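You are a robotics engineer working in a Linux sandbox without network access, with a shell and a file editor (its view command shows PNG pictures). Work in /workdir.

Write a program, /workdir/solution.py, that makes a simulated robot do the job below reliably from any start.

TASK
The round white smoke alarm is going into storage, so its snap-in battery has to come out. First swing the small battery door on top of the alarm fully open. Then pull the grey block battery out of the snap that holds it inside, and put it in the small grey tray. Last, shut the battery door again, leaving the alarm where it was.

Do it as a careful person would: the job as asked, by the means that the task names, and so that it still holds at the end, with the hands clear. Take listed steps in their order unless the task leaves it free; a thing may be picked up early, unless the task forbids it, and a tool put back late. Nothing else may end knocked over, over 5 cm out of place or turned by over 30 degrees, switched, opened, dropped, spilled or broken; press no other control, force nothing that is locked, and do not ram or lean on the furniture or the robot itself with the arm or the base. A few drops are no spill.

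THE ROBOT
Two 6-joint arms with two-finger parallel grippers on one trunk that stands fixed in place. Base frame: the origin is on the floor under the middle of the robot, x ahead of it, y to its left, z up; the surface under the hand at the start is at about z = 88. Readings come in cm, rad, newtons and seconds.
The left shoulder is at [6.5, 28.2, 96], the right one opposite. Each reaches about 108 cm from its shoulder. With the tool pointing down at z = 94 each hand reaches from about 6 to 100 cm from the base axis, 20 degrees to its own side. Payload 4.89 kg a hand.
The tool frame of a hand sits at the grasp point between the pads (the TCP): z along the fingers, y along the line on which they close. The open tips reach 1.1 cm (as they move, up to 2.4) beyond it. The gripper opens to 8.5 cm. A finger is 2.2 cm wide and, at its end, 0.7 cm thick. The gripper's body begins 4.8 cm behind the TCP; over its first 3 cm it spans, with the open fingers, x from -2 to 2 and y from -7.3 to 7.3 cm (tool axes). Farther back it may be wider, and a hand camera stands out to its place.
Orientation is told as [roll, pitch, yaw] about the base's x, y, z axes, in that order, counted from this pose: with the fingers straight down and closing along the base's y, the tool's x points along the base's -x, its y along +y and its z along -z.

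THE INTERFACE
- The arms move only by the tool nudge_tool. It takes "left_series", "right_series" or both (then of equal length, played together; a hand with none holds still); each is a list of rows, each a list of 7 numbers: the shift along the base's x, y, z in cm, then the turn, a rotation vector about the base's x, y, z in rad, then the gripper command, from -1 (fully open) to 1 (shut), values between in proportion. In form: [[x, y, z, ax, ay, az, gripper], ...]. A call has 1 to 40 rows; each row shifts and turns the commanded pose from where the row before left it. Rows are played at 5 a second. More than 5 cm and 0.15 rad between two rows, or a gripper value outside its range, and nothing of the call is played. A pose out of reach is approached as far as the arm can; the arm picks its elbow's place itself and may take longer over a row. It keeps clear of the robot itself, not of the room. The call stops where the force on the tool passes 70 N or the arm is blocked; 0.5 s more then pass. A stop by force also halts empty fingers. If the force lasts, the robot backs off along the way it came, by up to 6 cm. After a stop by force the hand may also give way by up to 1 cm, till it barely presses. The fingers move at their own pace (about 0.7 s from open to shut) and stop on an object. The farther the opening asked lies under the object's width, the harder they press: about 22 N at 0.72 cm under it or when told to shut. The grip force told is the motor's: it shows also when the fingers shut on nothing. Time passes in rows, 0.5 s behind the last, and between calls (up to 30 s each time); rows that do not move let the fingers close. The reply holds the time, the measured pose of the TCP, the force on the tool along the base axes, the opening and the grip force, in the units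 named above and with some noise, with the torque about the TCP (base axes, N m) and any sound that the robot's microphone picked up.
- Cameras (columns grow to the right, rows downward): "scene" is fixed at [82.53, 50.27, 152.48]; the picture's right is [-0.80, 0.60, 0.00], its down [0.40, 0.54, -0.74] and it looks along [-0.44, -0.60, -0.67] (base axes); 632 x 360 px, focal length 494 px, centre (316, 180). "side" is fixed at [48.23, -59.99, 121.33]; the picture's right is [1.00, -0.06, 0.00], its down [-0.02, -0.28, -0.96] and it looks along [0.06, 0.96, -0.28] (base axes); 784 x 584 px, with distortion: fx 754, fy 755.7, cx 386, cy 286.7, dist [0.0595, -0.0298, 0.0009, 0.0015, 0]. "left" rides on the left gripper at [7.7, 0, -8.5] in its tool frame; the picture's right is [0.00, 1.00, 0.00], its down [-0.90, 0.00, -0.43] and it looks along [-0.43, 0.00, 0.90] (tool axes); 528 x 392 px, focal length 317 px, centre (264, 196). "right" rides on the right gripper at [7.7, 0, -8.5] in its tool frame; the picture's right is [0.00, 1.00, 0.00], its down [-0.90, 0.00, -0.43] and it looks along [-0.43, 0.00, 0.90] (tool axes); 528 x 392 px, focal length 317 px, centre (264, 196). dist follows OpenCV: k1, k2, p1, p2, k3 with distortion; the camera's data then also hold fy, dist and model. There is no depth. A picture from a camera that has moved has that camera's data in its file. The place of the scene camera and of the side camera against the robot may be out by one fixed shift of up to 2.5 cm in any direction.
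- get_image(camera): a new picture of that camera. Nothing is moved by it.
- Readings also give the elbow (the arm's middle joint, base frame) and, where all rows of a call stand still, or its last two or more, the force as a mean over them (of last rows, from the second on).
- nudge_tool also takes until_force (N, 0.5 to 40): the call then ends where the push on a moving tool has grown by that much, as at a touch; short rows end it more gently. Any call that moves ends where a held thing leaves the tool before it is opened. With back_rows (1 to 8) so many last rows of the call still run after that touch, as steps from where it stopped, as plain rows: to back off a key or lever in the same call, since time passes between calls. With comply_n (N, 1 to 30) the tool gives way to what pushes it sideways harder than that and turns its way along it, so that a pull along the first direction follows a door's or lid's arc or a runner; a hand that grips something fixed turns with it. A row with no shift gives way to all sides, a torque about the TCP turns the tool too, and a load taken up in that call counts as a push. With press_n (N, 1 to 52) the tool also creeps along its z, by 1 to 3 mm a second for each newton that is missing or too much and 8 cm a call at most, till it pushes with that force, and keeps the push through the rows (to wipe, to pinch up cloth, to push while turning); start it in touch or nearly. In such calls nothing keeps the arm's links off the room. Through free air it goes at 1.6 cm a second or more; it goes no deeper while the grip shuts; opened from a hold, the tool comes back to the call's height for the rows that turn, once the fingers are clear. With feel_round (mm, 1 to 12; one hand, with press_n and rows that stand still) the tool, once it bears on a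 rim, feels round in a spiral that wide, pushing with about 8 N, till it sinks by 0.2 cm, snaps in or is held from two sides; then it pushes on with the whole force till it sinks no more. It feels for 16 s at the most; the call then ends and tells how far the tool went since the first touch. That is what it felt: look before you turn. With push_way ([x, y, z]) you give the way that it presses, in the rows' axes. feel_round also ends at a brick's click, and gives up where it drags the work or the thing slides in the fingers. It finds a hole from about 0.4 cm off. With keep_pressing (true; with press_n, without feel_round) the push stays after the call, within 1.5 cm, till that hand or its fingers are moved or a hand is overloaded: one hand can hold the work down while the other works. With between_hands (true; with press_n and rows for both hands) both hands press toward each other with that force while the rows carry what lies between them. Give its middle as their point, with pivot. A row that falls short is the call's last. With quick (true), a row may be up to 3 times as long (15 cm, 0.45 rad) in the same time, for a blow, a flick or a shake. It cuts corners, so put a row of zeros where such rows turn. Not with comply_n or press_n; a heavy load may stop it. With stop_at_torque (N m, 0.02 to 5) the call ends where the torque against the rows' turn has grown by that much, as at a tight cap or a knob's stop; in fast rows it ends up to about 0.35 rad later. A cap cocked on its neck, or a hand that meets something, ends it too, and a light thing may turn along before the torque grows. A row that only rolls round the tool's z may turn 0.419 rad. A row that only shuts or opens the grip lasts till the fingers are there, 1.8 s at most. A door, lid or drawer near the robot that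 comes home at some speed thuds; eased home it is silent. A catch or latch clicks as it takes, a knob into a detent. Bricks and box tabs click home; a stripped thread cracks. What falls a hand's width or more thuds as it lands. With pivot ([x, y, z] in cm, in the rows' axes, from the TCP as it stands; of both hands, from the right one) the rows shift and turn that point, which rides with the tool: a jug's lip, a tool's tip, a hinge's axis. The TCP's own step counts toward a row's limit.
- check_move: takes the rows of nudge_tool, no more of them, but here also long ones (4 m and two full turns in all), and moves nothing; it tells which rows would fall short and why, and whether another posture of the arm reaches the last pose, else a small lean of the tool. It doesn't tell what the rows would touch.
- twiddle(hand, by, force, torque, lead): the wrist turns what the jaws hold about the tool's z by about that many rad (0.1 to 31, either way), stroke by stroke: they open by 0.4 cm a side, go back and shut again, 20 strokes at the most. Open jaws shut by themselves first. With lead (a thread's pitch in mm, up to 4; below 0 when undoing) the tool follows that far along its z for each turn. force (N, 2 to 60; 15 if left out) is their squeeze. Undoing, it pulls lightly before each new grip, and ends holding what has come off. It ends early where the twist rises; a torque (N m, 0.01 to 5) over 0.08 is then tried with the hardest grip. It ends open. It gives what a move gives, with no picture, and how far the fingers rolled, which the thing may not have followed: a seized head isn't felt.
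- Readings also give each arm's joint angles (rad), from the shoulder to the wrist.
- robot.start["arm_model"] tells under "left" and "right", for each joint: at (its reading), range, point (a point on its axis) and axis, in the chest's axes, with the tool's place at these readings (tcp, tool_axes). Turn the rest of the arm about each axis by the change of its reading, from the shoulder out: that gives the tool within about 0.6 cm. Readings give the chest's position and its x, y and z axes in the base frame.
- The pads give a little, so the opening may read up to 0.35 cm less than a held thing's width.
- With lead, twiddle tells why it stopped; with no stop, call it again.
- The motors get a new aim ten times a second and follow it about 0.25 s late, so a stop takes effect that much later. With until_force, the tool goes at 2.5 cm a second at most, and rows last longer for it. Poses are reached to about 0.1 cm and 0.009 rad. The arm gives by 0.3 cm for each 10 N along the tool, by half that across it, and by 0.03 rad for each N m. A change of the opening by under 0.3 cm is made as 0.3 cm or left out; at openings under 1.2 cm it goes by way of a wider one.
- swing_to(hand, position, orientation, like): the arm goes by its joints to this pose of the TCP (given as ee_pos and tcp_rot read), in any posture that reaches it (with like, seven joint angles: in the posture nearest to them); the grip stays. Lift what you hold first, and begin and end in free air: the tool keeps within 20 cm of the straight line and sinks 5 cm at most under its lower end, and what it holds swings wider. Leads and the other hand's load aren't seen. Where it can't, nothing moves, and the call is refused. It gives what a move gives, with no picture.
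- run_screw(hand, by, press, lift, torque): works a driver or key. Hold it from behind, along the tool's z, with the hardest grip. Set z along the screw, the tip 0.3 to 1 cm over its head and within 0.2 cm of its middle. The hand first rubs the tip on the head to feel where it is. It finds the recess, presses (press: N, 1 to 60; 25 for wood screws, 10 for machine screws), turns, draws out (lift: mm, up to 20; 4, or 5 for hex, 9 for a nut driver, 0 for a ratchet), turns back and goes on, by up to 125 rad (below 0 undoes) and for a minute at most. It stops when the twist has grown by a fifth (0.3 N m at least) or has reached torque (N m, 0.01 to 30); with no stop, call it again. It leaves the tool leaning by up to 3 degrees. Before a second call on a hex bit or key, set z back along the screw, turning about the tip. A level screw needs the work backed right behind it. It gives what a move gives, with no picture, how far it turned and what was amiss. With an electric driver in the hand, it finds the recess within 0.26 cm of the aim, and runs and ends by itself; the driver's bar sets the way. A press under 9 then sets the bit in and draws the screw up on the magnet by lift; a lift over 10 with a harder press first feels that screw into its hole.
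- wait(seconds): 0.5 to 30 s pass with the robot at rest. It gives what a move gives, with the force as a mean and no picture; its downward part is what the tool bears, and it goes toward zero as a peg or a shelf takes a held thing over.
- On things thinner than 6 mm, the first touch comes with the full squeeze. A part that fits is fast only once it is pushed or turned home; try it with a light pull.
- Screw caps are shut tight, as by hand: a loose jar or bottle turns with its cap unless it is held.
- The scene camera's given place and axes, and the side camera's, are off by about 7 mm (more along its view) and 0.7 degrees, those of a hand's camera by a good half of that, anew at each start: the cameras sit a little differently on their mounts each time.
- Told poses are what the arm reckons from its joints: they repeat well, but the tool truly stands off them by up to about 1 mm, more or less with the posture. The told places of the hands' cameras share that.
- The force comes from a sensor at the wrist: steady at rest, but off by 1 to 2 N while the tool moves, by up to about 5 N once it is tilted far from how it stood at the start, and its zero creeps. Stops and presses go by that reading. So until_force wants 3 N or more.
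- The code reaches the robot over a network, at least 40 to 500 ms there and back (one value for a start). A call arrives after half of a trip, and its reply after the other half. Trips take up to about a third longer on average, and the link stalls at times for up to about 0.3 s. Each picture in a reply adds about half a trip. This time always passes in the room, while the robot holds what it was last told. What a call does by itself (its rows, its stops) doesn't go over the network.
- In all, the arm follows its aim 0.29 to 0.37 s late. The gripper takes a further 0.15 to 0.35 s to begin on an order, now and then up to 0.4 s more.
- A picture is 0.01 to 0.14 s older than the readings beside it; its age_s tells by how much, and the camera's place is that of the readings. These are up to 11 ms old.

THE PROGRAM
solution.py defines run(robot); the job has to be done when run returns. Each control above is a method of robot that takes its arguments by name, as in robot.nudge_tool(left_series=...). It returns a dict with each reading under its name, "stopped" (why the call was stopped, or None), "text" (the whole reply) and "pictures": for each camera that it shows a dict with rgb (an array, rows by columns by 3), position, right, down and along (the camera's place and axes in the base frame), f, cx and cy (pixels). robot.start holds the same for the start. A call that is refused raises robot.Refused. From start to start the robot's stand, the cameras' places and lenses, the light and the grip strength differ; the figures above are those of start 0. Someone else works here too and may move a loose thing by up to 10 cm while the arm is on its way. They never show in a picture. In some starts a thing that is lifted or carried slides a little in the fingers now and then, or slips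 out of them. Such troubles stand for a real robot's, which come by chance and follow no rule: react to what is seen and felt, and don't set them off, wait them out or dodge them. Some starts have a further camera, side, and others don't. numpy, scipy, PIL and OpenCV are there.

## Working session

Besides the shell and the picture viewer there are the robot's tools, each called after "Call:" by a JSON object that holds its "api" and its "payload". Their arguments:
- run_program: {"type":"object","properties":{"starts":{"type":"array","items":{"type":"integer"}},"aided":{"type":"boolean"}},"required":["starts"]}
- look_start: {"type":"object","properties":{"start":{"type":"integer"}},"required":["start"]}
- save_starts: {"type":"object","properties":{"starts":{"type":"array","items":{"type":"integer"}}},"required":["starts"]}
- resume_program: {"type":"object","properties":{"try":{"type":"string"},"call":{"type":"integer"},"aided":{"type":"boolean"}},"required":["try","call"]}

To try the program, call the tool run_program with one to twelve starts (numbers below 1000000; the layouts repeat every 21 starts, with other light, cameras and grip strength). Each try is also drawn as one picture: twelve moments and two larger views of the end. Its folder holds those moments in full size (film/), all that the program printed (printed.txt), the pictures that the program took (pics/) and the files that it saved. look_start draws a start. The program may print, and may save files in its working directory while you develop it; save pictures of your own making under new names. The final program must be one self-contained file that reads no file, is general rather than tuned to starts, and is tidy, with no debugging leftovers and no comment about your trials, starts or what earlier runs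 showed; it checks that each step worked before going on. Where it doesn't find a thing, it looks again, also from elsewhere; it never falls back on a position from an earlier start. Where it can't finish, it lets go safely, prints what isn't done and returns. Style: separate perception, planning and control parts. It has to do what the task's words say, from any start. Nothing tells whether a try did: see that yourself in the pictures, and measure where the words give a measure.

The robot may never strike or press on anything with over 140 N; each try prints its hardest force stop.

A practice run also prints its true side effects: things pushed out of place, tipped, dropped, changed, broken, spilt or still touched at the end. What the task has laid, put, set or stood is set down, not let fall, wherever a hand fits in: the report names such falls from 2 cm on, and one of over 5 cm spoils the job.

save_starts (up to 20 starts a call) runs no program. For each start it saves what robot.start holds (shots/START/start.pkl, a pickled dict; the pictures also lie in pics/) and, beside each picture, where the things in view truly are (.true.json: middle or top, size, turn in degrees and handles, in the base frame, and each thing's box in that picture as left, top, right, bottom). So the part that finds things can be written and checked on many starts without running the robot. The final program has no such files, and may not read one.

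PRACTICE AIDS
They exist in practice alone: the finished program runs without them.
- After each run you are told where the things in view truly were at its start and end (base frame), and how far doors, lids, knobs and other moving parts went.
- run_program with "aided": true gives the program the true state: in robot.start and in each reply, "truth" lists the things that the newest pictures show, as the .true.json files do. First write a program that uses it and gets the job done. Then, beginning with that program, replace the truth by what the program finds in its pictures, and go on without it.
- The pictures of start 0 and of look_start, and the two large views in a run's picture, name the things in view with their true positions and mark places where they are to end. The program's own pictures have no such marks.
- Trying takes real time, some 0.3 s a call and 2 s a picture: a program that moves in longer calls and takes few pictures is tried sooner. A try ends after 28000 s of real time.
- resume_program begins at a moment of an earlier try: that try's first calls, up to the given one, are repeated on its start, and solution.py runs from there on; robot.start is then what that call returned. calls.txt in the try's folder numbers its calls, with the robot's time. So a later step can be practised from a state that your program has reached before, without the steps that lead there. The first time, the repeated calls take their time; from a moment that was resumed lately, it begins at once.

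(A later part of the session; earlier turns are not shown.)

```bash
cd /workdir && cut -c1-215 runs/011_start12/log.txt | grep -v PIC | sed 's/B=None None None//' | awk 'NR>20'
```

```text
    spot_alarm 0.81 P([62.83  6.98 87.92],0.0)
    fit_alarm P([62.87  6.88 87.82],-0.2)
17 t=37.5 left p=[58.28, 6.97, 102.64] r=[-0.002, -0.202, -0.009] F=[0.6, -0.4, 0.0] gap=8.53 gf=0.1 door=-0.0 A=[63.0, 7.0, 90.5] 0.0 0   
    spot_alarm 0.73 P([62.86  6.97 87.92],0.0)
    fit_alarm P([62.79  6.98 87.96],-0.4)
    measure_door 2.0
19 t=40.8 left p=[57.84, 6.97, 99.36] r=[-0.003, -0.447, -0.005] F=[0.4, -0.1, 0.1] gap=8.53 gf=0.0 door=-0.0 A=[63.0, 7.0, 90.5] 0.0 0   
    spot_alarm 0.76 P([62.82  6.98 87.92],0.0)
    fit_alarm P([62.82  6.96 87.95],-0.4)
21 t=43.8 left p=[60.45, 6.98, 98.73] r=[0.005, -0.599, -0.01] F=[-0.5, 0.3, 0.0] gap=7.92 gf=0.0 door=-0.0 A=[63.0, 7.0, 90.5] 0.0 0   
22 t=47.8 left p=[63.9, 7.0, 93.76] r=[-0.004, -0.599, -0.003] F=[0.0, 0.0, -0.1] gap=7.92 gf=0.0 door=-0.0 A=[63.0, 7.0, 90.5] 0.0 0   
23 t=49.4 left p=[63.83, 6.93, 93.77] r=[-0.004, -0.599, -0.003] F=[-0.3, 0.3, 0.0] gap=7.92 gf=0.1 door=-0.0 A=[63.0, 7.0, 90.5] 0.0 0   
24 t=51.4 left p=[63.83, 6.93, 93.77] r=[-0.004, -0.599, -0.003] F=[0.3, 0.1, 0.1] gap=6.53 gf=0.0 door=-0.0 A=[63.0, 7.0, 90.5] 0.0 0   
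25 t=53.2 left p=[63.83, 6.93, 93.78] r=[-0.004, -0.599, -0.003] F=[0.0, 0.2, 0.4] gap=6.19 gf=19.7 door=0.0 A=[63.0, 6.9, 90.5] 0.0 0   
26 t=56.1 left p=[65.0, 6.99, 95.84] r=[-0.002, 0.117, -0.012] F=[-0.8, 1.2, 2.2] gap=6.19 gf=19.9 door=40.8 A=[63.0, 7.0, 90.5] -1.0 0   
27 t=57.9 left p=[65.02, 6.97, 95.74] r=[-0.002, 0.117, -0.012] F=[-0.2, 0.6, 0.5] gap=7.96 gf=0.1 door=40.7 A=[63.0, 7.0, 90.5] -1.0 0   
28 t=60.5 left p=[64.17, 6.94, 95.45] r=[0.002, -0.602, -0.004] F=[0.0, -0.1, 0.1] gap=7.96 gf=0.1 door=40.7 A=[63.0, 7.0, 90.5] -1.0 0   
29 t=62.3 left p=[64.18, 6.94, 95.46] r=[0.002, -0.602, -0.004] F=[0.3, 0.0, 0.3] gap=6.56 gf=0.1 door=40.7 A=[63.0, 7.0, 90.5] -1.0 0   
30 t=64.1 left p=[64.18, 6.95, 95.46] r=[0.002, -0.602, -0.004] F=[0.1, -0.1, -0.1] gap=6.19 gf=19.7 door=40.5 A=[63.0, 7.0, 90.5] -1.0 0   
31 t=67.2 left p=[66.31, 7.01, 96.89] r=[0.002, 0.117, -0.007] F=[-0.7, -0.9, 3.7] gap=6.19 gf=19.8 door=80.5 A=[63.0, 7.1, 90.6] -1.0 0   
32 t=69.0 left p=[66.35, 6.98, 96.8] r=[-0.003, 0.11, -0.007] F=[0.0, 0.2, 0.0] gap=7.96 gf=0.1 door=80.3 A=[63.0, 7.1, 90.5] -1.0 0   
33 t=71.5 left p=[65.44, 6.92, 96.55] r=[0.005, -0.598, -0.011] F=[0.7, 0.1, -0.4] gap=7.96 gf=0.1 door=80.3 A=[63.0, 7.1, 90.5] -1.0 0   
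34 t=73.3 left p=[65.45, 6.92, 96.54] r=[0.005, -0.597, -0.011] F=[0.6, 0.0, -0.6] gap=6.56 gf=0.1 door=80.3 A=[63.0, 7.1, 90.5] -1.0 0   
35 t=75.1 left p=[65.44, 6.92, 96.54] r=[0.005, -0.597, -0.011] F=[0.4, 0.0, -0.3] gap=6.19 gf=19.7 door=79.5 A=[63.0, 7.0, 90.5] -1.0 0   
36 t=78.1 left p=[68.07, 6.96, 96.87] r=[0.004, 0.114, -0.009] F=[-0.6, 0.1, 1.7] gap=6.19 gf=20.2 door=119.8 A=[63.0, 7.0, 90.6] -1.0 0   
37 t=79.9 left p=[68.1, 7.03, 96.8] r=[-0.004, 0.114, -0.009] F=[-0.9, 0.2, 0.0] gap=7.96 gf=0.0 door=119.7 A=[63.0, 7.0, 90.5] -1.0 0   
38 t=82.1 left p=[68.56, 6.97, 101.94] r=[-0.004, 0.114, -0.009] F=[-0.4, 0.3, -0.3] gap=7.96 gf=0.1 door=119.7 A=[63.0, 7.0, 90.5] -1.0 0   
39 t=85.5 left p=[61.12, 13.6, 101.6] r=[0.0, -0.397, -1.311] F=[-0.7, 1.0, -0.8] gap=8.53 gf=0.1 door=119.7 A=[63.0, 7.0, 90.5] -1.0 0   
    spot_alarm 0.82 P([62.85  7.11 87.92],0.0)
    fit_alarm P([62.88  6.97 87.82],-0.9)
41 t=90.2 left p=[58.28, 7.02, 102.68] r=[0.0, -0.204, -0.008] F=[0.7, 0.1, -0.3] gap=8.53 gf=0.0 door=119.7 A=[63.0, 7.0, 90.5] -1.0 0 B=[65.4, 7.0, 92.1] -1.0 0  
    spot_alarm 0.73 P([62.88  7.07 87.92],0.0)
    fit_alarm P([62.8   7.04 87.97],-1.1)
    measure_door 122.0
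43 t=95.3 left p=[49.99, 31.96, 119.94] r=[0.0, 0.002, -0.005] F=[0.0, 0.4, -0.1] gap=8.53 gf=0.0 door=119.7 A=[63.0, 7.0, 90.5] -1.0 0 B=[65.4, 7.0, 92.1] -1.0 0  
44 t=96.9 left p=[50.09, 32.03, 120.04] r=[0.0, 0.002, 0.003] F=[-0.2, -0.2, -0.9] gap=8.53 gf=0.0 door=119.7 A=[63.0, 7.0, 90.5] -1.0 0 B=[65.4, 7.0, 92.1] -1.0 0  
45 t=98.5 right p=[48.0, -22.02, 120.02] r=[0.0, 0.0, 0.0] F=[0.0, 0.3, 0.1] gap=8.53 gf=0.0 door=119.7 A=[63.0, 7.0, 90.5] -1.0 0 B=[65.4, 7.0, 92.1] -1.0 0  
46 t=102.5 right p=[62.53, 7.12, 101.7] r=[0.0, 0.098, -0.018] F=[-0.5, -0.6, 0.4] gap=8.53 gf=0.0 door=119.7 A=[63.0, 7.0, 90.5] -1.0 0 B=[65.4, 7.0, 92.1] -1.0 0  
    spot_alarm 0.69 P([62.98  7.04 87.92],0.0)
    fit_alarm P([63.04  6.91 87.91],-1.0)
48 t=106.3 right p=[60.5, 9.15, 101.1] r=[0.0, -0.199, -0.721] F=[-0.2, -0.3, 0.4] gap=8.53 gf=0.0 door=119.7 A=[63.0, 7.0, 90.5] -1.0 0 B=[65.4, 7.0, 92.1] -1.0 0  
    spot_alarm 0.71 P([62.89  6.91 87.92],0.0)
    fit_alarm P([62.96  6.83 87.89],-1.0)
50 t=111.6 right p=[61.05, 4.0, 101.07] r=[0.0, -0.199, 0.983] F=[-0.2, 0.8, 0.4] gap=8.53 gf=0.2 door=119.7 A=[63.0, 7.0, 90.5] -1.0 0 B=[65.4, 7.0, 92.1] -1.0 0  
    spot_alarm 0.75 P([63.25  7.14 87.92],0.0)
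    fit_alarm P([63.17  7.09 87.94],-1.2)
52 t=115.8 right p=[56.92, 7.25, 99.63] r=[-0.002, -0.499, -0.019] F=[0.7, 0.0, 0.5] gap=8.53 gf=0.0 door=119.7 A=[63.0, 7.0, 90.5] -1.0 0 B=[65.4, 7.0, 92.1] -1.0 0  
    spot_alarm 0.78 P([63.33  6.96 87.92],0.0)
    fit_alarm P([63.15  6.89 88.01],-0.9)
    combine_views P([62.95  7.06 88.11],-1.0) [ 0.16 -0.02 -0.23] 0.04
54 t=119.2 right p=[55.01, 7.26, 103.13] r=[-0.002, -0.5, -0.018] F=[0.7, -0.2, 0.2] gap=8.53 gf=0.2 door=119.7 A=[63.0, 7.0, 90.5] -1.0 0 B=[65.4, 7.0, 92.1] -1.0 0  
55 t=123.0 right p=[48.05, -21.97, 120.03] r=[0.002, 0.0, 0.003] F=[0.6, 0.5, -0.1] gap=8.53 gf=0.0 door=119.7 A=[63.0, 7.0, 90.5] -1.0 0 B=[65.4, 7.0, 92.1] -1.0 0  
    spot_tray 0.91 P([ 55.08 -12.9   88.  ],0.5)
57 t=125.9 right p=[53.89, -12.94, 119.19] r=[-0.004, 0.302, -0.005] F=[0.0, 0.4, 0.1] gap=8.53 gf=0.0 door=119.7 A=[63.0, 7.0, 90.5] -1.0 0 B=[65.4, 7.0, 92.1] -1.0 0  
    spot_tray 0.98 P([ 57.   -11.04  88.  ],0.0)
59 t=128.8 right p=[57.52, -11.02, 107.46] r=[0.002, 0.3, -0.002] F=[-0.4, 1.2, -0.4] gap=8.53 gf=0.1 door=119.7 A=[63.0, 7.0, 90.5] -1.0 0 B=[65.4, 7.0, 92.1] -1.0 0  
    spot_tray 0.98 P([ 56.88 -10.98  88.11],0.1)
61 t=132.2 right p=[58.01, 7.14, 99.48] r=[-0.002, -0.447, -0.014] F=[0.1, 0.3, 0.7] gap=8.53 gf=0.1 door=119.7 A=[63.0, 7.0, 90.5] -1.0 0 B=[65.4, 7.0, 92.1] -1.0 0  
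    spot_alarm 0.72 P([63.1   7.06 88.11],0.0)
    fit_alarm P([62.96  7.06 88.16],-1.0)
63 t=135.2 right p=[62.03, 7.13, 98.55] r=[0.002, -0.45, -0.016] F=[-0.2, -0.3, -0.3] gap=6.19 gf=0.0 door=119.7 A=[63.0, 7.0, 90.5] -1.0 0 B=[65.4, 7.0, 92.1] -1.0 0  
64 t=138.6 right p=[64.09, 7.04, 94.11] r=[0.002, -0.45, -0.016] F=[-0.2, -0.2, 0.3] gap=6.19 gf=0.1 door=119.7 A=[63.0, 7.0, 90.5] -1.0 0 B=[65.4, 7.0, 92.1] -1.0 0  
65 t=140.4 right p=[64.09, 7.04, 94.12] r=[0.002, -0.45, -0.018] F=[-0.1, 0.1, 0.5] gap=4.93 gf=0.1 door=119.7 A=[63.0, 7.0, 90.5] -1.0 0 B=[65.4, 7.0, 92.1] -1.0 0  
66 t=143.1 right p=[64.09, 7.03, 94.13] r=[0.002, -0.45, -0.018] F=[-0.1, -0.6, 0.5] gap=4.59 gf=33.2 door=119.7 A=[63.0, 7.0, 90.5] -1.0 0 B=[65.4, 7.0, 92.1] -1.0 0  
67 t=146.2 left p=[62.06, 23.0, 101.17] r=[-0.958, -0.003, -0.014] F=[-1.2, 3.4, -0.9] gap=0.0 gf=27.5 door=119.8 A=[63.0, 7.0, 90.5] -1.0 0 B=[65.4, 7.0, 92.1] -1.0 0  
68 t=149.4 left p=[61.85, 12.9, 94.11] r=[-0.963, 0.005, -0.018] F=[-1.4, 3.3, -0.6] gap=0.0 gf=27.4 door=119.8 A=[63.0, 7.0, 90.5] -1.0 0 B=[65.4, 7.0, 92.1] -1.0 0  
69 t=153.6 left p=[61.86, 12.92, 93.02] r=[-0.963, 0.005, -0.018] F=[-0.8, 2.3, -0.1] gap=0.0 gf=27.7 door=119.8 A=[63.0, 7.0, 90.5] -1.0 0 B=[65.4, 7.0, 92.1] -1.0 0  stopped in row 17 (left hand): the force on the
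70 t=155.6 left p=[61.86, 12.93, 93.01] r=[-0.965, 0.003, -0.018] F=[-1.9, 2.3, 5.2] gap=0.0 gf=27.5 door=119.8 A=[63.0, 7.0, 90.5] -1.0 0 B=[65.4, 7.0, 92.1] -1.0 0  
71 t=158.5 right p=[64.26, 7.03, 94.83] r=[0.002, -0.45, -0.018] F=[-0.4, 0.2, -0.2] gap=4.59 gf=33.6 door=119.9 A=[63.0, 7.0, 90.5] -1.0 0 B=[65.6, 7.0, 92.8] -1.0 0 ['heard: pop'] 
72 t=161.9 left p=[62.05, 22.98, 101.0] r=[-0.958, 0.0, -0.017] F=[-1.2, 2.7, -0.9] gap=0.0 gf=27.2 door=119.9 A=[63.0, 7.0, 90.5] -1.0 0 B=[65.6, 7.0, 92.8] -1.0 0  
73 t=164.1 left p=[62.12, 26.18, 103.3] r=[-0.958, 0.0, -0.017] F=[-1.5, 2.6, -1.1] gap=0.0 gf=27.5 door=119.9 A=[63.0, 7.0, 90.5] -1.0 0 B=[65.6, 7.0, 92.8] -1.0 0  
74 t=167.1 left p=[50.03, 32.02, 120.07] r=[-0.003, -0.002, -0.002] F=[0.1, 0.4, -0.2] gap=8.53 gf=0.1 door=119.9 A=[63.0, 7.0, 90.5] -1.0 0 B=[65.5, 7.0, 92.8] -1.0 0  
75 t=169.7 right p=[61.38, 7.06, 95.96] r=[0.002, -0.45, -0.018] F=[0.1, 0.1, 0.4] gap=4.59 gf=33.8 door=119.9 A=[63.0, 7.0, 90.5] -1.0 0 B=[62.7, 7.0, 93.9] -1.0 0  
76 t=173.8 right p=[56.83, -3.8, 95.96] r=[0.0, 0.447, 1.574] F=[0.2, 0.3, 0.4] gap=4.59 gf=33.1 door=119.9 A=[63.0, 7.0, 90.5] -1.0 0 B=[56.9, -4.6, 93.7] 90.0 51  
    spot_tray 0.99 P([ 56.87 -10.98  88.11],-0.5)
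78 t=177.1 right p=[56.87, -11.98, 96.03] r=[0.0, -0.449, 1.562] F=[0.6, 0.5, -1.0] gap=4.59 gf=33.5 door=119.9 A=[63.0, 7.0, 90.5] -1.0 0 B=[56.9, -10.7, 94.0] 90.0 0  
79 t=179.9 right p=[56.85, -11.9, 92.68] r=[0.0, -0.447, 1.564] F=[0.1, 0.2, -1.1] gap=4.59 gf=33.4 door=119.9 A=[63.0, 7.0, 90.5] -1.0 0 B=[56.9, -10.6, 90.6] 90.0 0  
80 t=184.5 right p=[56.89, -11.87, 91.27] r=[0.0, -0.449, 1.562] F=[0.9, 0.4, -0.2] gap=4.59 gf=33.6 door=119.9 A=[63.0, 7.0, 90.5] -1.0 0 B=[56.9, -10.6, 89.3] 90.0 0  stopped in row 19 (right hand): the force on t
81 t=186.3 right p=[56.89, -11.87, 91.27] r=[0.0, -0.449, 1.562] F=[0.0, 0.2, -0.9] gap=5.81 gf=0.0 door=119.9 A=[63.0, 7.0, 90.5] -1.0 0 B=[56.9, -10.6, 89.2] 90.0 0  
82 t=188.7 right p=[56.83, -11.84, 98.26] r=[-0.004, -0.449, 1.564] F=[0.3, 0.8, -1.0] gap=5.81 gf=0.1 door=119.9 A=[63.0, 7.0, 90.5] -1.0 0 B=[56.9, -10.6, 89.2] 90.0 0  
83 t=192.6 right p=[57.37, -10.97, 107.36] r=[0.0, 0.299, 0.0] F=[-0.2, 0.8, -0.4] gap=8.47 gf=0.1 door=119.9 A=[63.0, 7.0, 90.5] -1.0 0 B=[56.9, -10.6, 89.2] 90.0 0  
    spot_tray 0.98 P([ 56.93 -10.98  88.11],-0.5)
    spot_battery 0.95 B(P([ 56.9  -10.58  88.41],89.5),(2.6, 4.6, 1.7),tray)
85 t=196.7 right p=[47.93, -22.0, 119.99] r=[0.0, 0.002, -0.002] F=[-0.3, 0.3, 0.3] gap=8.47 gf=0.0 door=119.9 A=[63.0, 7.0, 90.5] -1.0 0 B=[56.9, -10.6, 89.2] 90.0 0  
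86 t=198.3 left p=[50.04, 32.03, 119.94] r=[-0.003, -0.002, -0.002] F=[-0.5, 0.4, 0.2] gap=8.53 gf=0.1 door=119.9 A=[63.0, 7.0, 90.5] -1.0 0 B=[56.9, -10.6, 89.2] 90.0 0  
87 t=199.9 right p=[48.02, -22.06, 120.01] r=[0.0, 0.002, -0.002] F=[-0.1, 0.5, 0.4] gap=8.47 gf=0.1 door=119.9 A=[63.0, 7.0, 90.5] -1.0 0 B=[56.9, -10.6, 89.2] 90.0 0  
88 t=203.3 left p=[61.3, 13.6, 101.81] r=[0.0, -0.403, -1.314] F=[-0.6, 1.1, -0.8] gap=8.53 gf=0.1 door=119.9 A=[63.0, 7.0, 90.5] -1.0 0 B=[56.9, -10.6, 89.2] 90.0 0  
    spot_alarm 0.82 P([62.85  7.21 88.11],0.0)
    fit_alarm P([62.87  6.93 87.82],-1.2)
90 t=207.9 left p=[58.31, 7.04, 102.63] r=[0.0, -0.194, -0.023] F=[-0.2, 1.1, -0.1] gap=8.53 gf=0.0 door=119.9 A=[63.0, 7.0, 90.5] -1.0 0 B=[56.9, -10.6, 89.2] 90.0 0  
    spot_alarm 0.71 P([62.87  7.03 87.92],0.0)
    fit_alarm P([62.81  7.01 87.96],-1.2)
    measure_door 122.0
92 t=211.2 left p=[57.86, 7.21, 99.36] r=[0.0, -0.451, -0.017] F=[-0.4, -0.2, -0.3] gap=8.53 gf=0.1 door=119.9 A=[63.0, 7.0, 90.5] -1.0 0 B=[56.9, -10.6, 89.2] 90.0 0  
    spot_alarm 0.73 P([62.83  7.17 87.92],0.0)
    fit_alarm P([62.85  7.01 87.95],-1.3)
94 t=214.6 left p=[68.51, 6.8, 102.84] r=[0.002, 0.082, -0.021] F=[-0.5, 0.5, 0.4] gap=7.92 gf=0.1 door=119.9 A=[63.0, 7.0, 90.5] -1.0 0 B=[56.9, -10.6, 89.2] 90.0 0  
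95 t=218.6 left p=[67.93, 6.99, 96.93] r=[0.002, 0.08, -0.021] F=[-0.1, 0.4, 0.6] gap=7.92 gf=0.0 door=119.9 A=[63.0, 7.0, 90.5] -1.0 0 B=[56.9, -10.6, 89.2] 90.0 0  
96 t=220.1 left p=[68.03, 6.93, 96.83] r=[-0.005, 0.075, -0.03] F=[0.2, 0.5, 0.4] gap=7.92 gf=0.1 door=119.9 A=[63.0, 7.0, 90.5] -1.0 0 B=[56.9, -10.6, 89.2] 90.0 0  
97 t=221.9 left p=[67.98, 6.89, 96.82] r=[-0.005, 0.075, -0.03] F=[-0.5, 0.5, 0.1] gap=6.53 gf=0.1 door=119.9 A=[63.0, 7.0, 90.5] -1.0 0 B=[56.9, -10.6, 89.2] 90.0 0  
98 t=223.7 left p=[67.98, 6.88, 96.83] r=[-0.005, 0.075, -0.03] F=[0.1, 0.5, 0.6] gap=6.19 gf=20.0 door=120.0 A=[63.0, 7.0, 90.5] -1.0 0 B=[56.9, -10.6, 89.2] 90.0 0  
99 t=226.7 left p=[65.38, 6.97, 96.56] r=[0.003, -0.595, -0.018] F=[0.6, -0.2, -0.1] gap=6.19 gf=19.6 door=81.6 A=[62.9, 7.0, 90.5] 0.0 0 B=[56.9, -10.6, 89.2] 90.0 0  
100 t=228.5 left p=[65.38, 6.97, 96.57] r=[0.003, -0.595, -0.018] F=[0.4, 0.0, -0.5] gap=7.96 gf=0.0 door=81.6 A=[62.9, 7.0, 90.5] 0.0 0 B=[56.9, -10.6, 89.2] 90.0 0  
101 t=230.9 left p=[66.34, 6.96, 96.77] r=[-0.004, 0.08, -0.024] F=[-0.1, 0.6, 0.2] gap=7.96 gf=0.1 door=81.6 A=[62.9, 7.0, 90.5] 0.0 0 B=[56.9, -10.6, 89.2] 90.0 0  
102 t=232.7 left p=[66.38, 6.91, 96.76] r=[-0.004, 0.08, -0.024] F=[-0.4, 0.8, 0.0] gap=6.56 gf=0.0 door=81.6 A=[62.9, 7.0, 90.5] 0.0 0 B=[56.9, -10.6, 89.2] 90.0 0  
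103 t=234.4 left p=[66.38, 6.91, 96.77] r=[-0.004, 0.08, -0.024] F=[-0.6, 0.7, 0.3] gap=6.19 gf=19.8 door=81.3 A=[62.9, 7.0, 90.5] -1.0 0 B=[56.9, -10.6, 89.2] 90.0 0  
104 t=237.4 left p=[64.12, 7.01, 95.56] r=[0.003, -0.606, -0.03] F=[-0.1, -0.4, 1.6] gap=6.19 gf=19.7 door=41.8 A=[62.8, 7.0, 90.6] -1.0 0 B=[56.9, -10.6, 89.2] 90.0 0  
105 t=239.2 left p=[64.14, 7.02, 95.49] r=[-0.004, -0.599, -0.025] F=[0.5, 0.2, -0.1] gap=7.96 gf=0.0 door=42.4 A=[62.7, 7.1, 90.5] -1.0 0 B=[56.9, -10.6, 89.2] 90.0 0  
106 t=241.6 left p=[65.12, 6.97, 95.81] r=[0.005, 0.08, -0.021] F=[-0.1, 0.5, 0.1] gap=7.96 gf=0.2 door=42.4 A=[62.7, 7.1, 90.5] -1.0 0 B=[56.9, -10.6, 89.2] 90.0 0  
107 t=243.4 left p=[65.12, 6.97, 95.81] r=[0.005, 0.08, -0.021] F=[-0.4, 0.3, 0.1] gap=6.56 gf=0.0 door=42.4 A=[62.7, 7.1, 90.5] -1.0 0 B=[56.9, -10.6, 89.2] 90.0 0  
108 t=245.4 left p=[65.12, 6.97, 95.82] r=[0.005, 0.08, -0.021] F=[-0.3, 0.4, 0.3] gap=6.19 gf=19.6 door=42.1 A=[62.7, 7.0, 90.5] -1.0 0 B=[56.9, -10.6, 89.2] 90.0 0  
109 t=248.4 left p=[63.88, 6.93, 94.08] r=[0.009, -0.606, -0.033] F=[-0.1, -0.8, 3.9] gap=6.19 gf=19.9 door=2.8 A=[62.8, 7.0, 90.6] -1.0 0 B=[56.9, -10.6, 89.2] 90.0 0  
110 t=250.3 left p=[63.87, 6.94, 93.91] r=[0.002, -0.599, -0.029] F=[0.1, 0.6, 0.2] gap=7.96 gf=0.1 door=0.1 A=[62.8, 7.0, 90.5] -1.0 0 B=[56.9, -10.6, 89.2] 90.0 0 ['heard: click'] 
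111 t=253.1 left p=[61.6, 7.03, 101.99] r=[0.002, -0.599, -0.029] F=[0.1, 0.5, -0.6] gap=7.96 gf=0.0 door=0.1 A=[62.8, 7.0, 90.5] -1.0 0 B=[56.9, -10.6, 89.2] 90.0 0  
112 t=254.9 left p=[57.92, 7.19, 99.29] r=[0.002, -0.448, -0.02] F=[0.1, 0.6, -0.2] gap=8.53 gf=0.0 door=0.1 A=[62.8, 7.0, 90.5] -1.0 0 B=[56.9, -10.6, 89.2] 90.0 0  
    spot_alarm 0.71 P([62.58  7.16 87.92],0.0)
    fit_alarm P([62.57  6.99 87.94],-1.9)
114 t=258.4 left p=[64.19, 6.9, 99.63] r=[-0.003, -0.002, -0.028] F=[-0.2, 0.3, -0.2] gap=0.0 gf=27.3 door=0.1 A=[62.8, 7.0, 90.5] -1.0 0 B=[56.9, -10.6, 89.2] 90.0 0  
115 t=261.2 left p=[64.26, 6.94, 96.63] r=[-0.003, -0.002, -0.037] F=[0.2, 0.7, 0.6] gap=0.0 gf=27.2 door=0.1 A=[62.8, 7.0, 90.5] -1.0 0 B=[56.9, -10.6, 89.2] 90.0 0  
116 t=264.8 left p=[64.24, 6.95, 95.68] r=[-0.003, -0.002, -0.037] F=[-0.4, 0.0, 1.4] gap=0.0 gf=23.8 door=-0.0 A=[62.8, 7.0, 90.5] -1.0 0 B=[56.9, -10.6, 89.2] 90.0 0  stopped in row 14 (left hand): the force on th
117 t=267.2 left p=[64.2, 6.99, 101.95] r=[-0.003, -0.002, -0.037] F=[0.2, 0.3, 0.0] gap=0.0 gf=27.3 door=-0.0 A=[62.8, 7.0, 90.5] -1.0 0 B=[56.9, -10.6, 89.2] 90.0 0  
118 t=270.6 left p=[61.03, 13.55, 101.6] r=[0.009, -0.396, -1.337] F=[-0.7, 1.0, -0.9] gap=8.53 gf=0.1 door=-0.0 A=[62.8, 7.0, 90.5] -1.0 0 B=[56.9, -10.6, 89.2] 90.0 0  
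    spot_alarm 0.77 P([62.59  6.99 87.92],0.0)
    fit_alarm P([62.62  6.91 87.81],-1.6)
120 t=275.2 left p=[58.02, 7.16, 102.66] r=[-0.002, -0.209, -0.028] F=[0.0, 0.8, 0.2] gap=8.53 gf=0.0 door=-0.0 A=[62.8, 7.0, 90.5] -1.0 0 B=[56.9, -10.6, 89.2] 90.0 0  
    spot_alarm 0.65 P([62.62  7.16 87.92],0.0)
    fit_alarm P([62.54  6.97 87.96],-1.8)
    measure_door 2.0
122 t=280.3 left p=[49.99, 32.01, 120.03] r=[0.0, 0.009, 0.005] F=[-0.3, -0.3, 0.0] gap=8.53 gf=0.0 door=-0.0 A=[62.8, 7.0, 90.5] -1.0 0 B=[56.9, -10.6, 89.2] 90.0 0  
```

View /workdir/runs/011_start12/film.png

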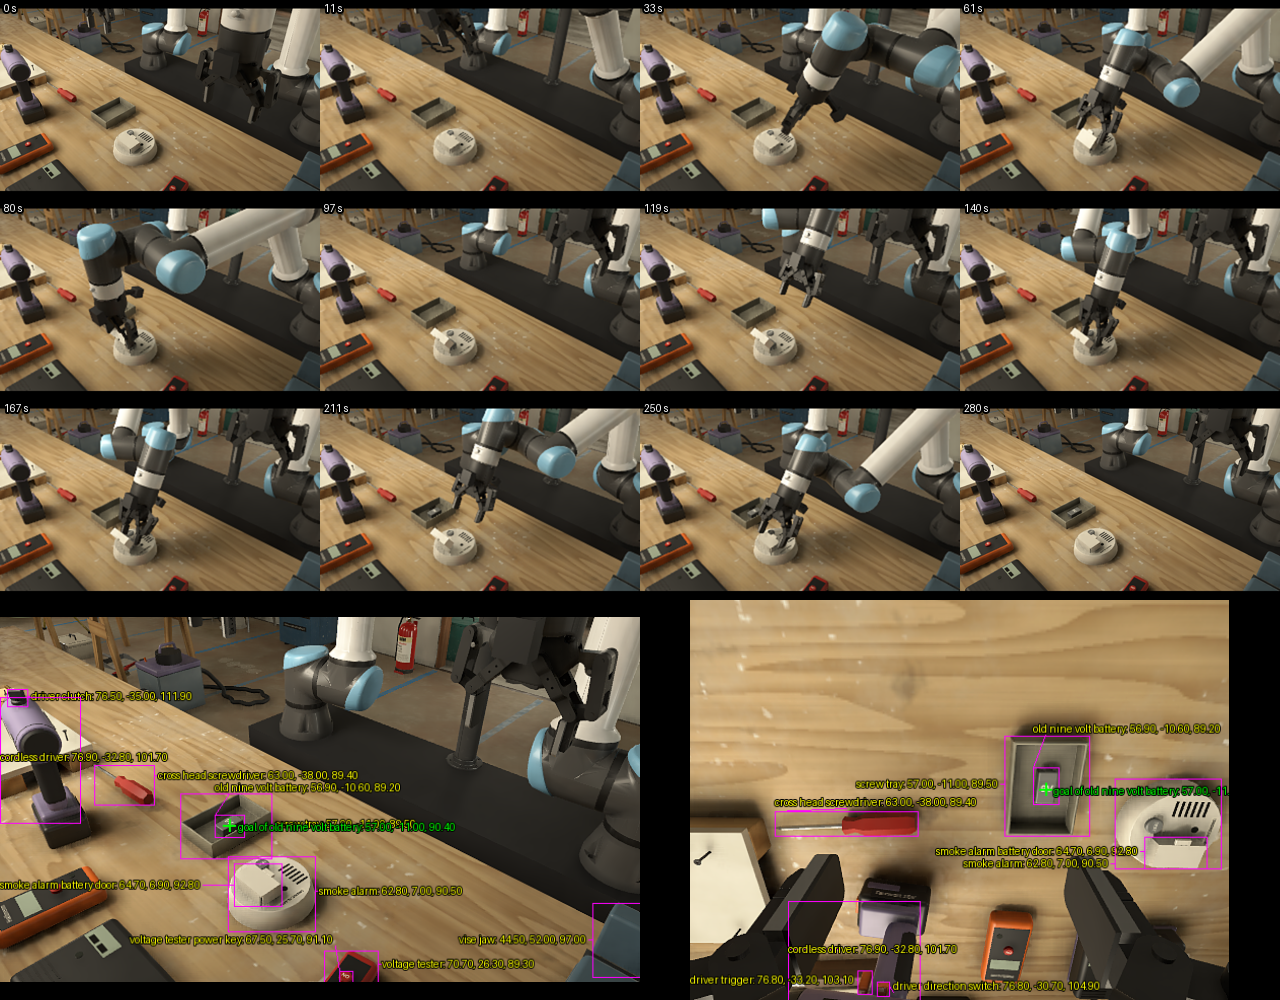

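Call:
{"api": "run_program", "payload": {"starts": [41,42,43,44,45,46]}}

```text
start 41: the program ran to its end; ended at 245 s after 122 calls; force stops 0; side effects: none; picture: runs/012_start41/film.png
truly, at the start (base frame, cm): smoke alarm battery door middle [69.9, 7.0, 92.8], turned to -0.0 degrees (shut 0.0, open 120.0); smoke alarm middle [68.0, 7.0, 90.5], turned 0.0 degrees; screw tray middle [62.0, -11.0, 89.5], turned 0.0 degrees; voltage tester power key middle [72.5, 25.7, 91.1], slid to -0.0 (shut 0.0, open 0.4); driver clutch middle [81.5, -35.0, 111.9], turned to 120.0 degrees (shut 0.0, open 120.0); smoke alarm test key middle [66.8, 3.6, 91.6], slid to -0.0 (shut 0.0, open 0.4); voltage tester middle [75.7, 26.3, 89.3], turned -80.0 degrees; cordless driver middle [81.9, -32.8, 101.7], turned 170.0 degrees; cross head screwdriver middle [68.0, -38.0, 89.4], turned 3.0 degrees; vise jaw middle [49.5, 52.0, 97.0], slid to 0.0 (shut 0.0, open 6.6); laser measure clear key middle [73.3, 39.7, 91.3], slid to -0.0 (shut 0.0, open 0.4); vise handle middle [38.5, 52.0, 97.9], turned to 0.0 degrees (shut 0.0, open 2970.0); laser measure measure key middle [75.6, 39.2, 91.3], slid to -0.0 (shut 0.0, open 0.4); laser measure middle [77.0, 39.0, 89.4], turned -100.0 degrees; battery pack middle [82.0, -32.0, 90.3], turned 170.0 degrees
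truly, at the end (base frame, cm): smoke alarm battery door middle [69.8, 6.9, 92.8], turned to -0.0 degrees (shut 0.0, open 120.0); smoke alarm middle [67.9, 6.9, 90.5], turned 0.0 degrees; old nine volt battery middle [62.1, -10.7, 89.2], turned 90.0 degrees; screw tray middle [62.0, -11.0, 89.5], turned 0.0 degrees; vise jaw middle [49.5, 52.0, 97.0], slid to 0.0 (shut 0.0, open 6.6); vise handle middle [38.5, 52.0, 97.9], turned to 0.0 degrees (shut 0.0, open 2970.0); driver clutch middle [81.5, -35.0, 111.9], turned to 120.0 degrees (shut 0.0, open 120.0); voltage tester power key middle [72.5, 25.7, 91.1], slid to -0.0 (shut 0.0, open 0.4); laser measure clear key middle [73.3, 39.7, 91.3], slid to -0.0 (shut 0.0, open 0.4); cross head screwdriver middle [68.0, -38.0, 89.4], turned 3.0 degrees; cordless driver middle [81.9, -32.8, 101.7], turned 170.0 degrees; laser measure measure key middle [75.6, 39.2, 91.3], slid to -0.0 (shut 0.0, open 0.4); voltage tester middle [75.7, 26.3, 89.3], turned -80.0 degrees; laser measure middle [77.0, 39.0, 89.4], turned -100.0 degrees; smoke alarm test key middle [66.7, 3.5, 91.6], slid to -0.0 (shut 0.0, open 0.4)
truly, parts that move: smoke alarm battery door turns from 0 (shut) to 120 (open) degrees: -0 at the start, -0 to 120 on the way, -0 at the end; voltage tester power key slides from 0 (shut) to 4 (open) mm: -0 at the start, -0 to -0 on the way, -0 at the end; driver clutch turns from 0 (shut) to 120 (open) degrees: 120 at the start, 120 to 120 on the way, 120 at the end; smoke alarm test key slides from 0 (shut) to 4 (open) mm: -0 at the start, -0 to -0 on the way, -0 at the end; vise jaw slides from 0 (shut) to 66 (open) mm: 0 at the start, 0 to 0 on the way, 0 at the end; laser measure clear key slides from 0 (shut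) to 4 (open) mm: -0 at the start, -0 to -0 on the way, -0 at the end; vise handle turns from 0 (shut) to 2970 (open) degrees: 0 at the start, 0 to 0 on the way, 0 at the end; laser measure measure key slides from 0 (shut) to 4 (open) mm: -0 at the start, -0 to -0 on the way, -0 at the end
Done: the battery is in the tray and the door is shut.

start 42: the program ran to its end; ended at 295 s after 122 calls; force stops 0; side effects: none; picture: runs/012_start42/film.png
truly, at the start (base frame, cm): smoke alarm battery door middle [64.9, 7.0, 92.8], turned to -0.0 degrees (shut 0.0, open 120.0); smoke alarm middle [63.0, 7.0, 90.5], turned 0.0 degrees; screw tray middle [57.0, -11.0, 89.5], turned 0.0 degrees; driver clutch middle [76.5, -35.0, 111.9], turned to 120.0 degrees (shut 0.0, open 120.0); driver direction switch middle [76.8, -30.7, 104.9], slid to 0.0 (shut 0.0, open 0.8); cordless driver middle [76.9, -32.8, 101.7], turned 170.0 degrees; cross head screwdriver middle [63.0, -38.0, 89.4], turned 3.0 degrees; voltage tester power key middle [67.5, 25.7, 91.1], slid to -0.0 (shut 0.0, open 0.4); driver chuck middle [75.0, -43.1, 107.9], turned to 0.0 degrees (shut 0.0, open 360.0); voltage tester middle [70.7, 26.3, 89.3], turned -80.0 degrees; smoke alarm test key middle [61.8, 3.6, 91.6], slid to -0.0 (shut 0.0, open 0.4); laser measure clear key middle [68.3, 39.7, 91.3], slid to -0.0 (shut 0.0, open 0.4); vise jaw middle [44.5, 52.0, 97.0], slid to 0.0 (shut 0.0, open 6.6); laser measure measure key middle [70.6, 39.2, 91.3], slid to -0.0 (shut 0.0, open 0.4); battery pack middle [77.0, -32.0, 90.3], turned 170.0 degrees; laser measure middle [72.0, 39.0, 89.4], turned -100.0 degrees
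truly, at the end (base frame, cm): smoke alarm battery door middle [64.7, 7.0, 92.8], turned to -0.0 degrees (shut 0.0, open 120.0); smoke alarm middle [62.8, 7.1, 90.5], turned -2.0 degrees; old nine volt battery middle [56.9, -10.7, 89.2], turned 90.0 degrees; screw tray middle [57.0, -11.0, 89.5], turned 0.0 degrees; vise jaw middle [44.5, 52.0, 97.0], slid to 0.0 (shut 0.0, open 6.6); driver clutch middle [76.5, -35.0, 111.9], turned to 120.0 degrees (shut 0.0, open 120.0); driver direction switch middle [76.8, -30.7, 104.9], slid to 0.0 (shut 0.0, open 0.8); vise handle middle [33.5, 52.0, 97.9], turned to 0.0 degrees (shut 0.0, open 2970.0); voltage tester power key middle [67.5, 25.7, 91.1], slid to -0.0 (shut 0.0, open 0.4); cordless driver middle [76.9, -32.8, 101.7], turned 170.0 degrees; laser measure clear key middle [68.3, 39.7, 91.3], slid to -0.0 (shut 0.0, open 0.4); driver trigger middle [76.8, -33.2, 103.1], slid to -0.0 (shut 0.0, open 0.8); cross head screwdriver middle [63.0, -38.0, 89.4], turned 3.0 degrees; laser measure measure key middle [70.6, 39.2, 91.3], slid to -0.0 (shut 0.0, open 0.4); driver chuck middle [75.0, -43.1, 107.9], turned to 0.0 degrees (shut 0.0, open 360.0); voltage tester middle [70.7, 26.3, 89.3], turned -80.0 degrees
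truly, parts that move: smoke alarm battery door turns from 0 (shut) to 120 (open) degrees: -0 at the start, -0 to 120 on the way, -0 at the end; driver clutch turns from 0 (shut) to 120 (open) degrees: 120 at the start, 120 to 120 on the way, 120 at the end; driver direction switch slides from 0 (shut) to 8 (open) mm: 0 at the start, 0 to 0 on the way, 0 at the end; voltage tester power key slides from 0 (shut) to 4 (open) mm: -0 at the start, -0 to -0 on the way, -0 at the end; driver chuck turns from 0 (shut) to 360 (open) degrees: 0 at the start, 0 to 0 on the way, 0 at the end; smoke alarm test key slides from 0 (shut) to 4 (open) mm: -0 at the start, -0 to -0 on the way, -0 at the end; laser measure clear key slides from 0 (shut) to 4 (open) mm: -0 at the start, -0 to -0 on the way, -0 at the end; vise jaw slides from 0 (shut) to 66 (open) mm: 0 at the start, 0 to 0 on the way, 0 at the end
Done: the battery is in the tray and the door is shut.

start 43: the program ran to its end; ended at 263 s after 122 calls; force stops 0; side effects: none; picture: runs/012_start43/film.png
truly, at the start (base frame, cm): smoke alarm battery door middle [74.9, 7.0, 92.8], turned to -0.0 degrees (shut 0.0, open 120.0); smoke alarm middle [73.0, 7.0, 90.5], turned 0.0 degrees; screw tray middle [67.0, -11.0, 89.5], turned 0.0 degrees; vise handle middle [43.5, 52.0, 97.9], turned to 0.0 degrees (shut 0.0, open 2970.0); vise jaw middle [54.5, 52.0, 97.0], slid to 0.0 (shut 0.0, open 6.6); smoke alarm test key middle [71.8, 3.6, 91.6], slid to -0.0 (shut 0.0, open 0.4); voltage tester power key middle [77.5, 25.7, 91.1], slid to -0.0 (shut 0.0, open 0.4); voltage tester middle [80.7, 26.3, 89.3], turned -80.0 degrees; laser measure clear key middle [78.3, 39.7, 91.3], slid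 to -0.0 (shut 0.0, open 0.4); cross head screwdriver middle [73.0, -38.0, 89.4], turned 3.0 degrees
truly, at the end (base frame, cm): smoke alarm battery door middle [75.0, 6.8, 92.8], turned to -0.0 degrees (shut 0.0, open 120.0); smoke alarm middle [73.1, 6.8, 90.5], turned -1.0 degrees; old nine volt battery middle [67.0, -10.6, 89.2], turned 90.0 degrees; screw tray middle [67.0, -11.0, 89.5], turned 0.0 degrees; vise handle middle [43.5, 52.0, 97.9], turned to 0.0 degrees (shut 0.0, open 2970.0); vise jaw middle [54.5, 52.0, 97.0], slid to 0.0 (shut 0.0, open 6.6); voltage tester power key middle [77.5, 25.7, 91.1], slid to -0.0 (shut 0.0, open 0.4); cross head screwdriver middle [73.0, -38.0, 89.4], turned 3.0 degrees; laser measure clear key middle [78.3, 39.7, 91.3], slid to -0.0 (shut 0.0, open 0.4); driver direction switch middle [86.8, -30.7, 104.9], slid to 0.0 (shut 0.0, open 0.8); laser measure measure key middle [80.6, 39.2, 91.3], slid to -0.0 (shut 0.0, open 0.4); voltage tester middle [80.7, 26.3, 89.3], turned -80.0 degrees; cordless driver middle [86.9, -32.8, 101.7], turned 170.0 degrees; driver trigger middle [86.8, -33.2, 103.1], slid to -0.0 (shut 0.0, open 0.8); driver chuck middle [85.0, -43.1, 107.9], turned to 0.0 degrees (shut 0.0, open 360.0); laser measure middle [82.0, 39.0, 89.4], turned -100.0 degrees
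truly, parts that move: smoke alarm battery door turns from 0 (shut) to 120 (open) degrees: -0 at the start, -0 to 120 on the way, -0 at the end; vise handle turns from 0 (shut) to 2970 (open) degrees: 0 at the start, 0 to 0 on the way, 0 at the end; vise jaw slides from 0 (shut) to 66 (open) mm: 0 at the start, 0 to 0 on the way, 0 at the end; smoke alarm test key slides from 0 (shut) to 4 (open) mm: -0 at the start, -0 to -0 on the way, -0 at the end; voltage tester power key slides from 0 (shut) to 4 (open) mm: -0 at the start, -0 to -0 on the way, -0 at the end; laser measure clear key slides from 0 (shut) to 4 (open) mm: -0 at the start, -0 to -0 on the way, -0 at the end; laser measure measure key slides from 0 (shut) to 4 (open) mm: -0 at the start, -0 to -0 on the way, -0 at the end; driver direction switch slides from 0 (shut) to 8 (open) mm: 0 at the start, 0 to 0 on the way, 0 at the end
Done: the battery is in the tray and the door is shut.

start 44: the program ran to its end; ended at 344 s after 142 calls; force stops 0; side effects: none; picture: runs/012_start44/film.png
truly, at the start (base frame, cm): smoke alarm battery door middle [69.9, 7.0, 92.8], turned to -0.0 degrees (shut 0.0, open 120.0); smoke alarm middle [68.0, 7.0, 90.5], turned 0.0 degrees; screw tray middle [62.0, -11.0, 89.5], turned 0.0 degrees; voltage tester power key middle [72.5, 25.7, 91.1], slid to -0.0 (shut 0.0, open 0.4); voltage tester middle [75.7, 26.3, 89.3], turned -80.0 degrees; laser measure clear key middle [73.3, 39.7, 91.3], slid to -0.0 (shut 0.0, open 0.4); laser measure measure key middle [75.6, 39.2, 91.3], slid to -0.0 (shut 0.0, open 0.4); vise jaw middle [49.5, 52.0, 97.0], slid to 0.0 (shut 0.0, open 6.6); smoke alarm test key middle [66.8, 3.6, 91.6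], slid to -0.0 (shut 0.0, open 0.4); laser measure middle [77.0, 39.0, 89.4], turned -100.0 degrees; driver clutch middle [81.5, -35.0, 111.9], turned to 120.0 degrees (shut 0.0, open 120.0); cross head screwdriver middle [68.0, -38.0, 89.4], turned 3.0 degrees; cordless driver middle [81.9, -32.8, 101.7], turned 170.0 degrees; vise handle middle [38.5, 52.0, 97.9], turned to 0.0 degrees (shut 0.0, open 2970.0); new nine volt battery middle [90.0, 32.0, 88.8], turned 20.0 degrees; battery pack middle [82.0, -32.0, 90.3], turned 170.0 degrees
truly, at the end (base frame, cm): smoke alarm battery door middle [69.8, 7.1, 92.8], turned to -0.0 degrees (shut 0.0, open 120.0); smoke alarm middle [67.9, 7.1, 90.5], turned 0.0 degrees; old nine volt battery middle [62.0, -10.4, 89.2], turned 91.0 degrees; screw tray middle [62.0, -11.0, 89.5], turned 0.0 degrees; vise jaw middle [49.5, 52.0, 97.0], slid to 0.0 (shut 0.0, open 6.6); vise handle middle [38.5, 52.0, 97.9], turned to 0.0 degrees (shut 0.0, open 2970.0); driver clutch middle [81.5, -35.0, 111.9], turned to 120.0 degrees (shut 0.0, open 120.0); voltage tester power key middle [72.5, 25.7, 91.1], slid to -0.0 (shut 0.0, open 0.4); laser measure clear key middle [73.3, 39.7, 91.3], slid to -0.0 (shut 0.0, open 0.4); cross head screwdriver middle [68.0, -38.0, 89.4], turned 3.0 degrees; cordless driver middle [81.9, -32.8, 101.7], turned 170.0 degrees; laser measure measure key middle [75.6, 39.2, 91.3], slid to -0.0 (shut 0.0, open 0.4); voltage tester middle [75.7, 26.3, 89.3], turned -80.0 degrees; laser measure middle [77.0, 39.0, 89.4], turned -100.0 degrees; smoke alarm test key middle [66.7, 3.7, 91.6], slid to -0.0 (shut 0.0, open 0.4)
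truly, parts that move: smoke alarm battery door turns from 0 (shut) to 120 (open) degrees: -0 at the start, -0 to 120 on the way, -0 at the end; voltage tester power key slides from 0 (shut) to 4 (open) mm: -0 at the start, -0 to -0 on the way, -0 at the end; laser measure clear key slides from 0 (shut) to 4 (open) mm: -0 at the start, -0 to -0 on the way, -0 at the end; laser measure measure key slides from 0 (shut) to 4 (open) mm: -0 at the start, -0 to -0 on the way, -0 at the end; vise jaw slides from 0 (shut) to 66 (open) mm: 0 at the start, 0 to 0 on the way, 0 at the end; smoke alarm test key slides from 0 (shut) to 4 (open) mm: -0 at the start, -0 to -0 on the way, -0 at the end; driver clutch turns from 0 (shut) to 120 (open) degrees: 120 at the start, 120 to 120 on the way, 120 at the end; vise handle turns from 0 (shut) to 2970 (open) degrees: 0 at the start, 0 to 0 on the way, 0 at the end
Setback: the door stands at 111 degrees.
Done: the battery is in the tray and the door is shut.

start 45: the program ran to its end; ended at 260 s after 122 calls; force stops 0; side effects: none; picture: runs/012_start45/film.png
truly, at the start (base frame, cm): smoke alarm battery door middle [64.9, 7.0, 92.8], turned to -0.0 degrees (shut 0.0, open 120.0); smoke alarm middle [63.0, 7.0, 90.5], turned 0.0 degrees; screw tray middle [57.0, -11.0, 89.5], turned 0.0 degrees; driver direction switch middle [76.8, -30.7, 104.9], slid to 0.0 (shut 0.0, open 0.8); driver clutch middle [76.5, -35.0, 111.9], turned to 120.0 degrees (shut 0.0, open 120.0); cross head screwdriver middle [63.0, -38.0, 89.4], turned 3.0 degrees; vise jaw middle [44.5, 52.0, 97.0], slid to 0.0 (shut 0.0, open 6.6); cordless driver middle [76.9, -32.8, 101.7], turned 170.0 degrees; driver trigger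 middle [76.8, -33.2, 103.1], slid to -0.0 (shut 0.0, open 0.8); laser measure clear key middle [68.3, 39.7, 91.3], slid to -0.0 (shut 0.0, open 0.4); voltage tester power key middle [67.5, 25.7, 91.1], slid to -0.0 (shut 0.0, open 0.4); laser measure measure key middle [70.6, 39.2, 91.3], slid to -0.0 (shut 0.0, open 0.4); driver chuck middle [75.0, -43.1, 107.9], turned to 0.0 degrees (shut 0.0, open 360.0); voltage tester middle [70.7, 26.3, 89.3], turned -80.0 degrees; laser measure middle [72.0, 39.0, 89.4], turned -100.0 degrees; vise handle middle [33.5, 52.0, 97.9], turned to 0.0 degrees (shut 0.0, open 2970.0)
truly, at the end (base frame, cm): smoke alarm battery door middle [65.1, 7.0, 92.8], turned to -0.0 degrees (shut 0.0, open 120.0); smoke alarm middle [63.2, 7.0, 90.5], turned 0.0 degrees; old nine volt battery middle [56.9, -10.5, 89.2], turned 89.0 degrees; screw tray middle [57.0, -11.0, 89.5], turned 0.0 degrees; vise jaw middle [44.5, 52.0, 97.0], slid to 0.0 (shut 0.0, open 6.6); driver clutch middle [76.5, -35.0, 111.9], turned to 120.0 degrees (shut 0.0, open 120.0); driver direction switch middle [76.8, -30.7, 104.9], slid to 0.0 (shut 0.0, open 0.8); vise handle middle [33.5, 52.0, 97.9], turned to 0.0 degrees (shut 0.0, open 2970.0); voltage tester power key middle [67.5, 25.7, 91.1], slid to -0.0 (shut 0.0, open 0.4); cordless driver middle [76.9, -32.8, 101.7], turned 170.0 degrees; laser measure clear key middle [68.3, 39.7, 91.3], slid to -0.0 (shut 0.0, open 0.4); driver trigger middle [76.8, -33.2, 103.1], slid to -0.0 (shut 0.0, open 0.8); cross head screwdriver middle [63.0, -38.0, 89.4], turned 3.0 degrees; laser measure measure key middle [70.6, 39.2, 91.3], slid to -0.0 (shut 0.0, open 0.4); driver chuck middle [75.0, -43.1, 107.9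], turned to 0.0 degrees (shut 0.0, open 360.0); voltage tester middle [70.7, 26.3, 89.3], turned -80.0 degrees
truly, parts that move: smoke alarm battery door turns from 0 (shut) to 120 (open) degrees: -0 at the start, -0 to 120 on the way, -0 at the end; driver direction switch slides from 0 (shut) to 8 (open) mm: 0 at the start, 0 to 0 on the way, 0 at the end; driver clutch turns from 0 (shut) to 120 (open) degrees: 120 at the start, 120 to 120 on the way, 120 at the end; vise jaw slides from 0 (shut) to 66 (open) mm: 0 at the start, 0 to 0 on the way, 0 at the end; driver trigger slides from 0 (shut) to 8 (open) mm: -0 at the start, -0 to -0 on the way, -0 at the end; laser measure clear key slides from 0 (shut) to 4 (open) mm: -0 at the start, -0 to -0 on the way, -0 at the end; voltage tester power key slides from 0 (shut) to 4 (open) mm: -0 at the start, -0 to -0 on the way, -0 at the end; laser measure measure key slides from 0 (shut) to 4 (open) mm: -0 at the start, -0 to -0 on the way, -0 at the end
Done: the battery is in the tray and the door is shut.

start 46: the program ran to its end; ended at 279 s after 122 calls; force stops 0; side effects: none; picture: runs/012_start46/film.png
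truly, at the start (base frame, cm): smoke alarm battery door middle [74.9, 7.0, 92.8], turned to -0.0 degrees (shut 0.0, open 120.0); smoke alarm middle [73.0, 7.0, 90.5], turned 0.0 degrees; screw tray middle [67.0, -11.0, 89.5], turned 0.0 degrees; cross head screwdriver middle [73.0, -38.0, 89.4], turned 3.0 degrees; driver direction switch middle [86.8, -30.7, 104.9], slid to 0.0 (shut 0.0, open 0.8); vise handle middle [43.5, 52.0, 97.9], turned to 0.0 degrees (shut 0.0, open 2970.0); driver clutch middle [86.5, -35.0, 111.9], turned to 120.0 degrees (shut 0.0, open 120.0); vise jaw middle [54.5, 52.0, 97.0], slid to 0.0 (shut 0.0, open 6.6); cordless driver middle [86.9, -32.8, 101.7], turned 170.0 degrees; smoke alarm test key middle [71.8, 3.6, 91.6], slid to -0.0 (shut 0.0, open 0.4); driver chuck middle [85.0, -43.1, 107.9], turned to 0.0 degrees (shut 0.0, open 360.0); voltage tester power key middle [77.5, 25.7, 91.1], slid to -0.0 (shut 0.0, open 0.4); battery pack middle [87.0, -32.0, 90.3], turned 170.0 degrees; voltage tester middle [80.7, 26.3, 89.3], turned -80.0 degrees; laser measure clear key middle [78.3, 39.7, 91.3], slid to -0.0 (shut 0.0, open 0.4); laser measure measure key middle [80.6, 39.2, 91.3], slid to -0.0 (shut 0.0, open 0.4)
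truly, at the end (base frame, cm): smoke alarm battery door middle [75.0, 7.1, 92.8], turned to -0.0 degrees (shut 0.0, open 120.0); smoke alarm middle [73.1, 7.1, 90.5], turned 1.0 degrees; old nine volt battery middle [67.0, -10.7, 89.2], turned 90.0 degrees; screw tray middle [67.0, -11.0, 89.5], turned 0.0 degrees; vise handle middle [43.5, 52.0, 97.9], turned to 0.0 degrees (shut 0.0, open 2970.0); vise jaw middle [54.5, 52.0, 97.0], slid to 0.0 (shut 0.0, open 6.6); voltage tester power key middle [77.5, 25.7, 91.1], slid to -0.0 (shut 0.0, open 0.4); laser measure clear key middle [78.3, 39.7, 91.3], slid to -0.0 (shut 0.0, open 0.4); cross head screwdriver middle [73.0, -38.0, 89.4], turned 3.0 degrees; driver clutch middle [86.5, -35.0, 111.9], turned to 120.0 degrees (shut 0.0, open 120.0); driver direction switch middle [86.8, -30.7, 104.9], slid to 0.0 (shut 0.0, open 0.8); laser measure measure key middle [80.6, 39.2, 91.3], slid to -0.0 (shut 0.0, open 0.4); voltage tester middle [80.7, 26.3, 89.3], turned -80.0 degrees; cordless driver middle [86.9, -32.8, 101.7], turned 170.0 degrees; driver chuck middle [85.0, -43.1, 107.9], turned to 0.0 degrees (shut 0.0, open 360.0); laser measure middle [82.0, 39.0, 89.4], turned -100.0 degrees
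truly, parts that move: smoke alarm battery door turns from 0 (shut) to 120 (open) degrees: -0 at the start, -0 to 120 on the way, -0 at the end; driver direction switch slides from 0 (shut) to 8 (open) mm: 0 at the start, 0 to 0 on the way, 0 at the end; vise handle turns from 0 (shut) to 2970 (open) degrees: 0 at the start, 0 to 0 on the way, 0 at the end; driver clutch turns from 0 (shut) to 120 (open) degrees: 120 at the start, 120 to 120 on the way, 120 at the end; vise jaw slides from 0 (shut) to 66 (open) mm: 0 at the start, 0 to 0 on the way, 0 at the end; smoke alarm test key slides from 0 (shut) to 4 (open) mm: -0 at the start, -0 to -0 on the way, -0 at the end; driver chuck turns from 0 (shut) to 360 (open) degrees: 0 at the start, 0 to 0 on the way, 0 at the end; voltage tester power key slides from 0 (shut) to 4 (open) mm: -0 at the start, -0 to -0 on the way, -0 at the end
Done: the battery is in the tray and the door is shut.
```

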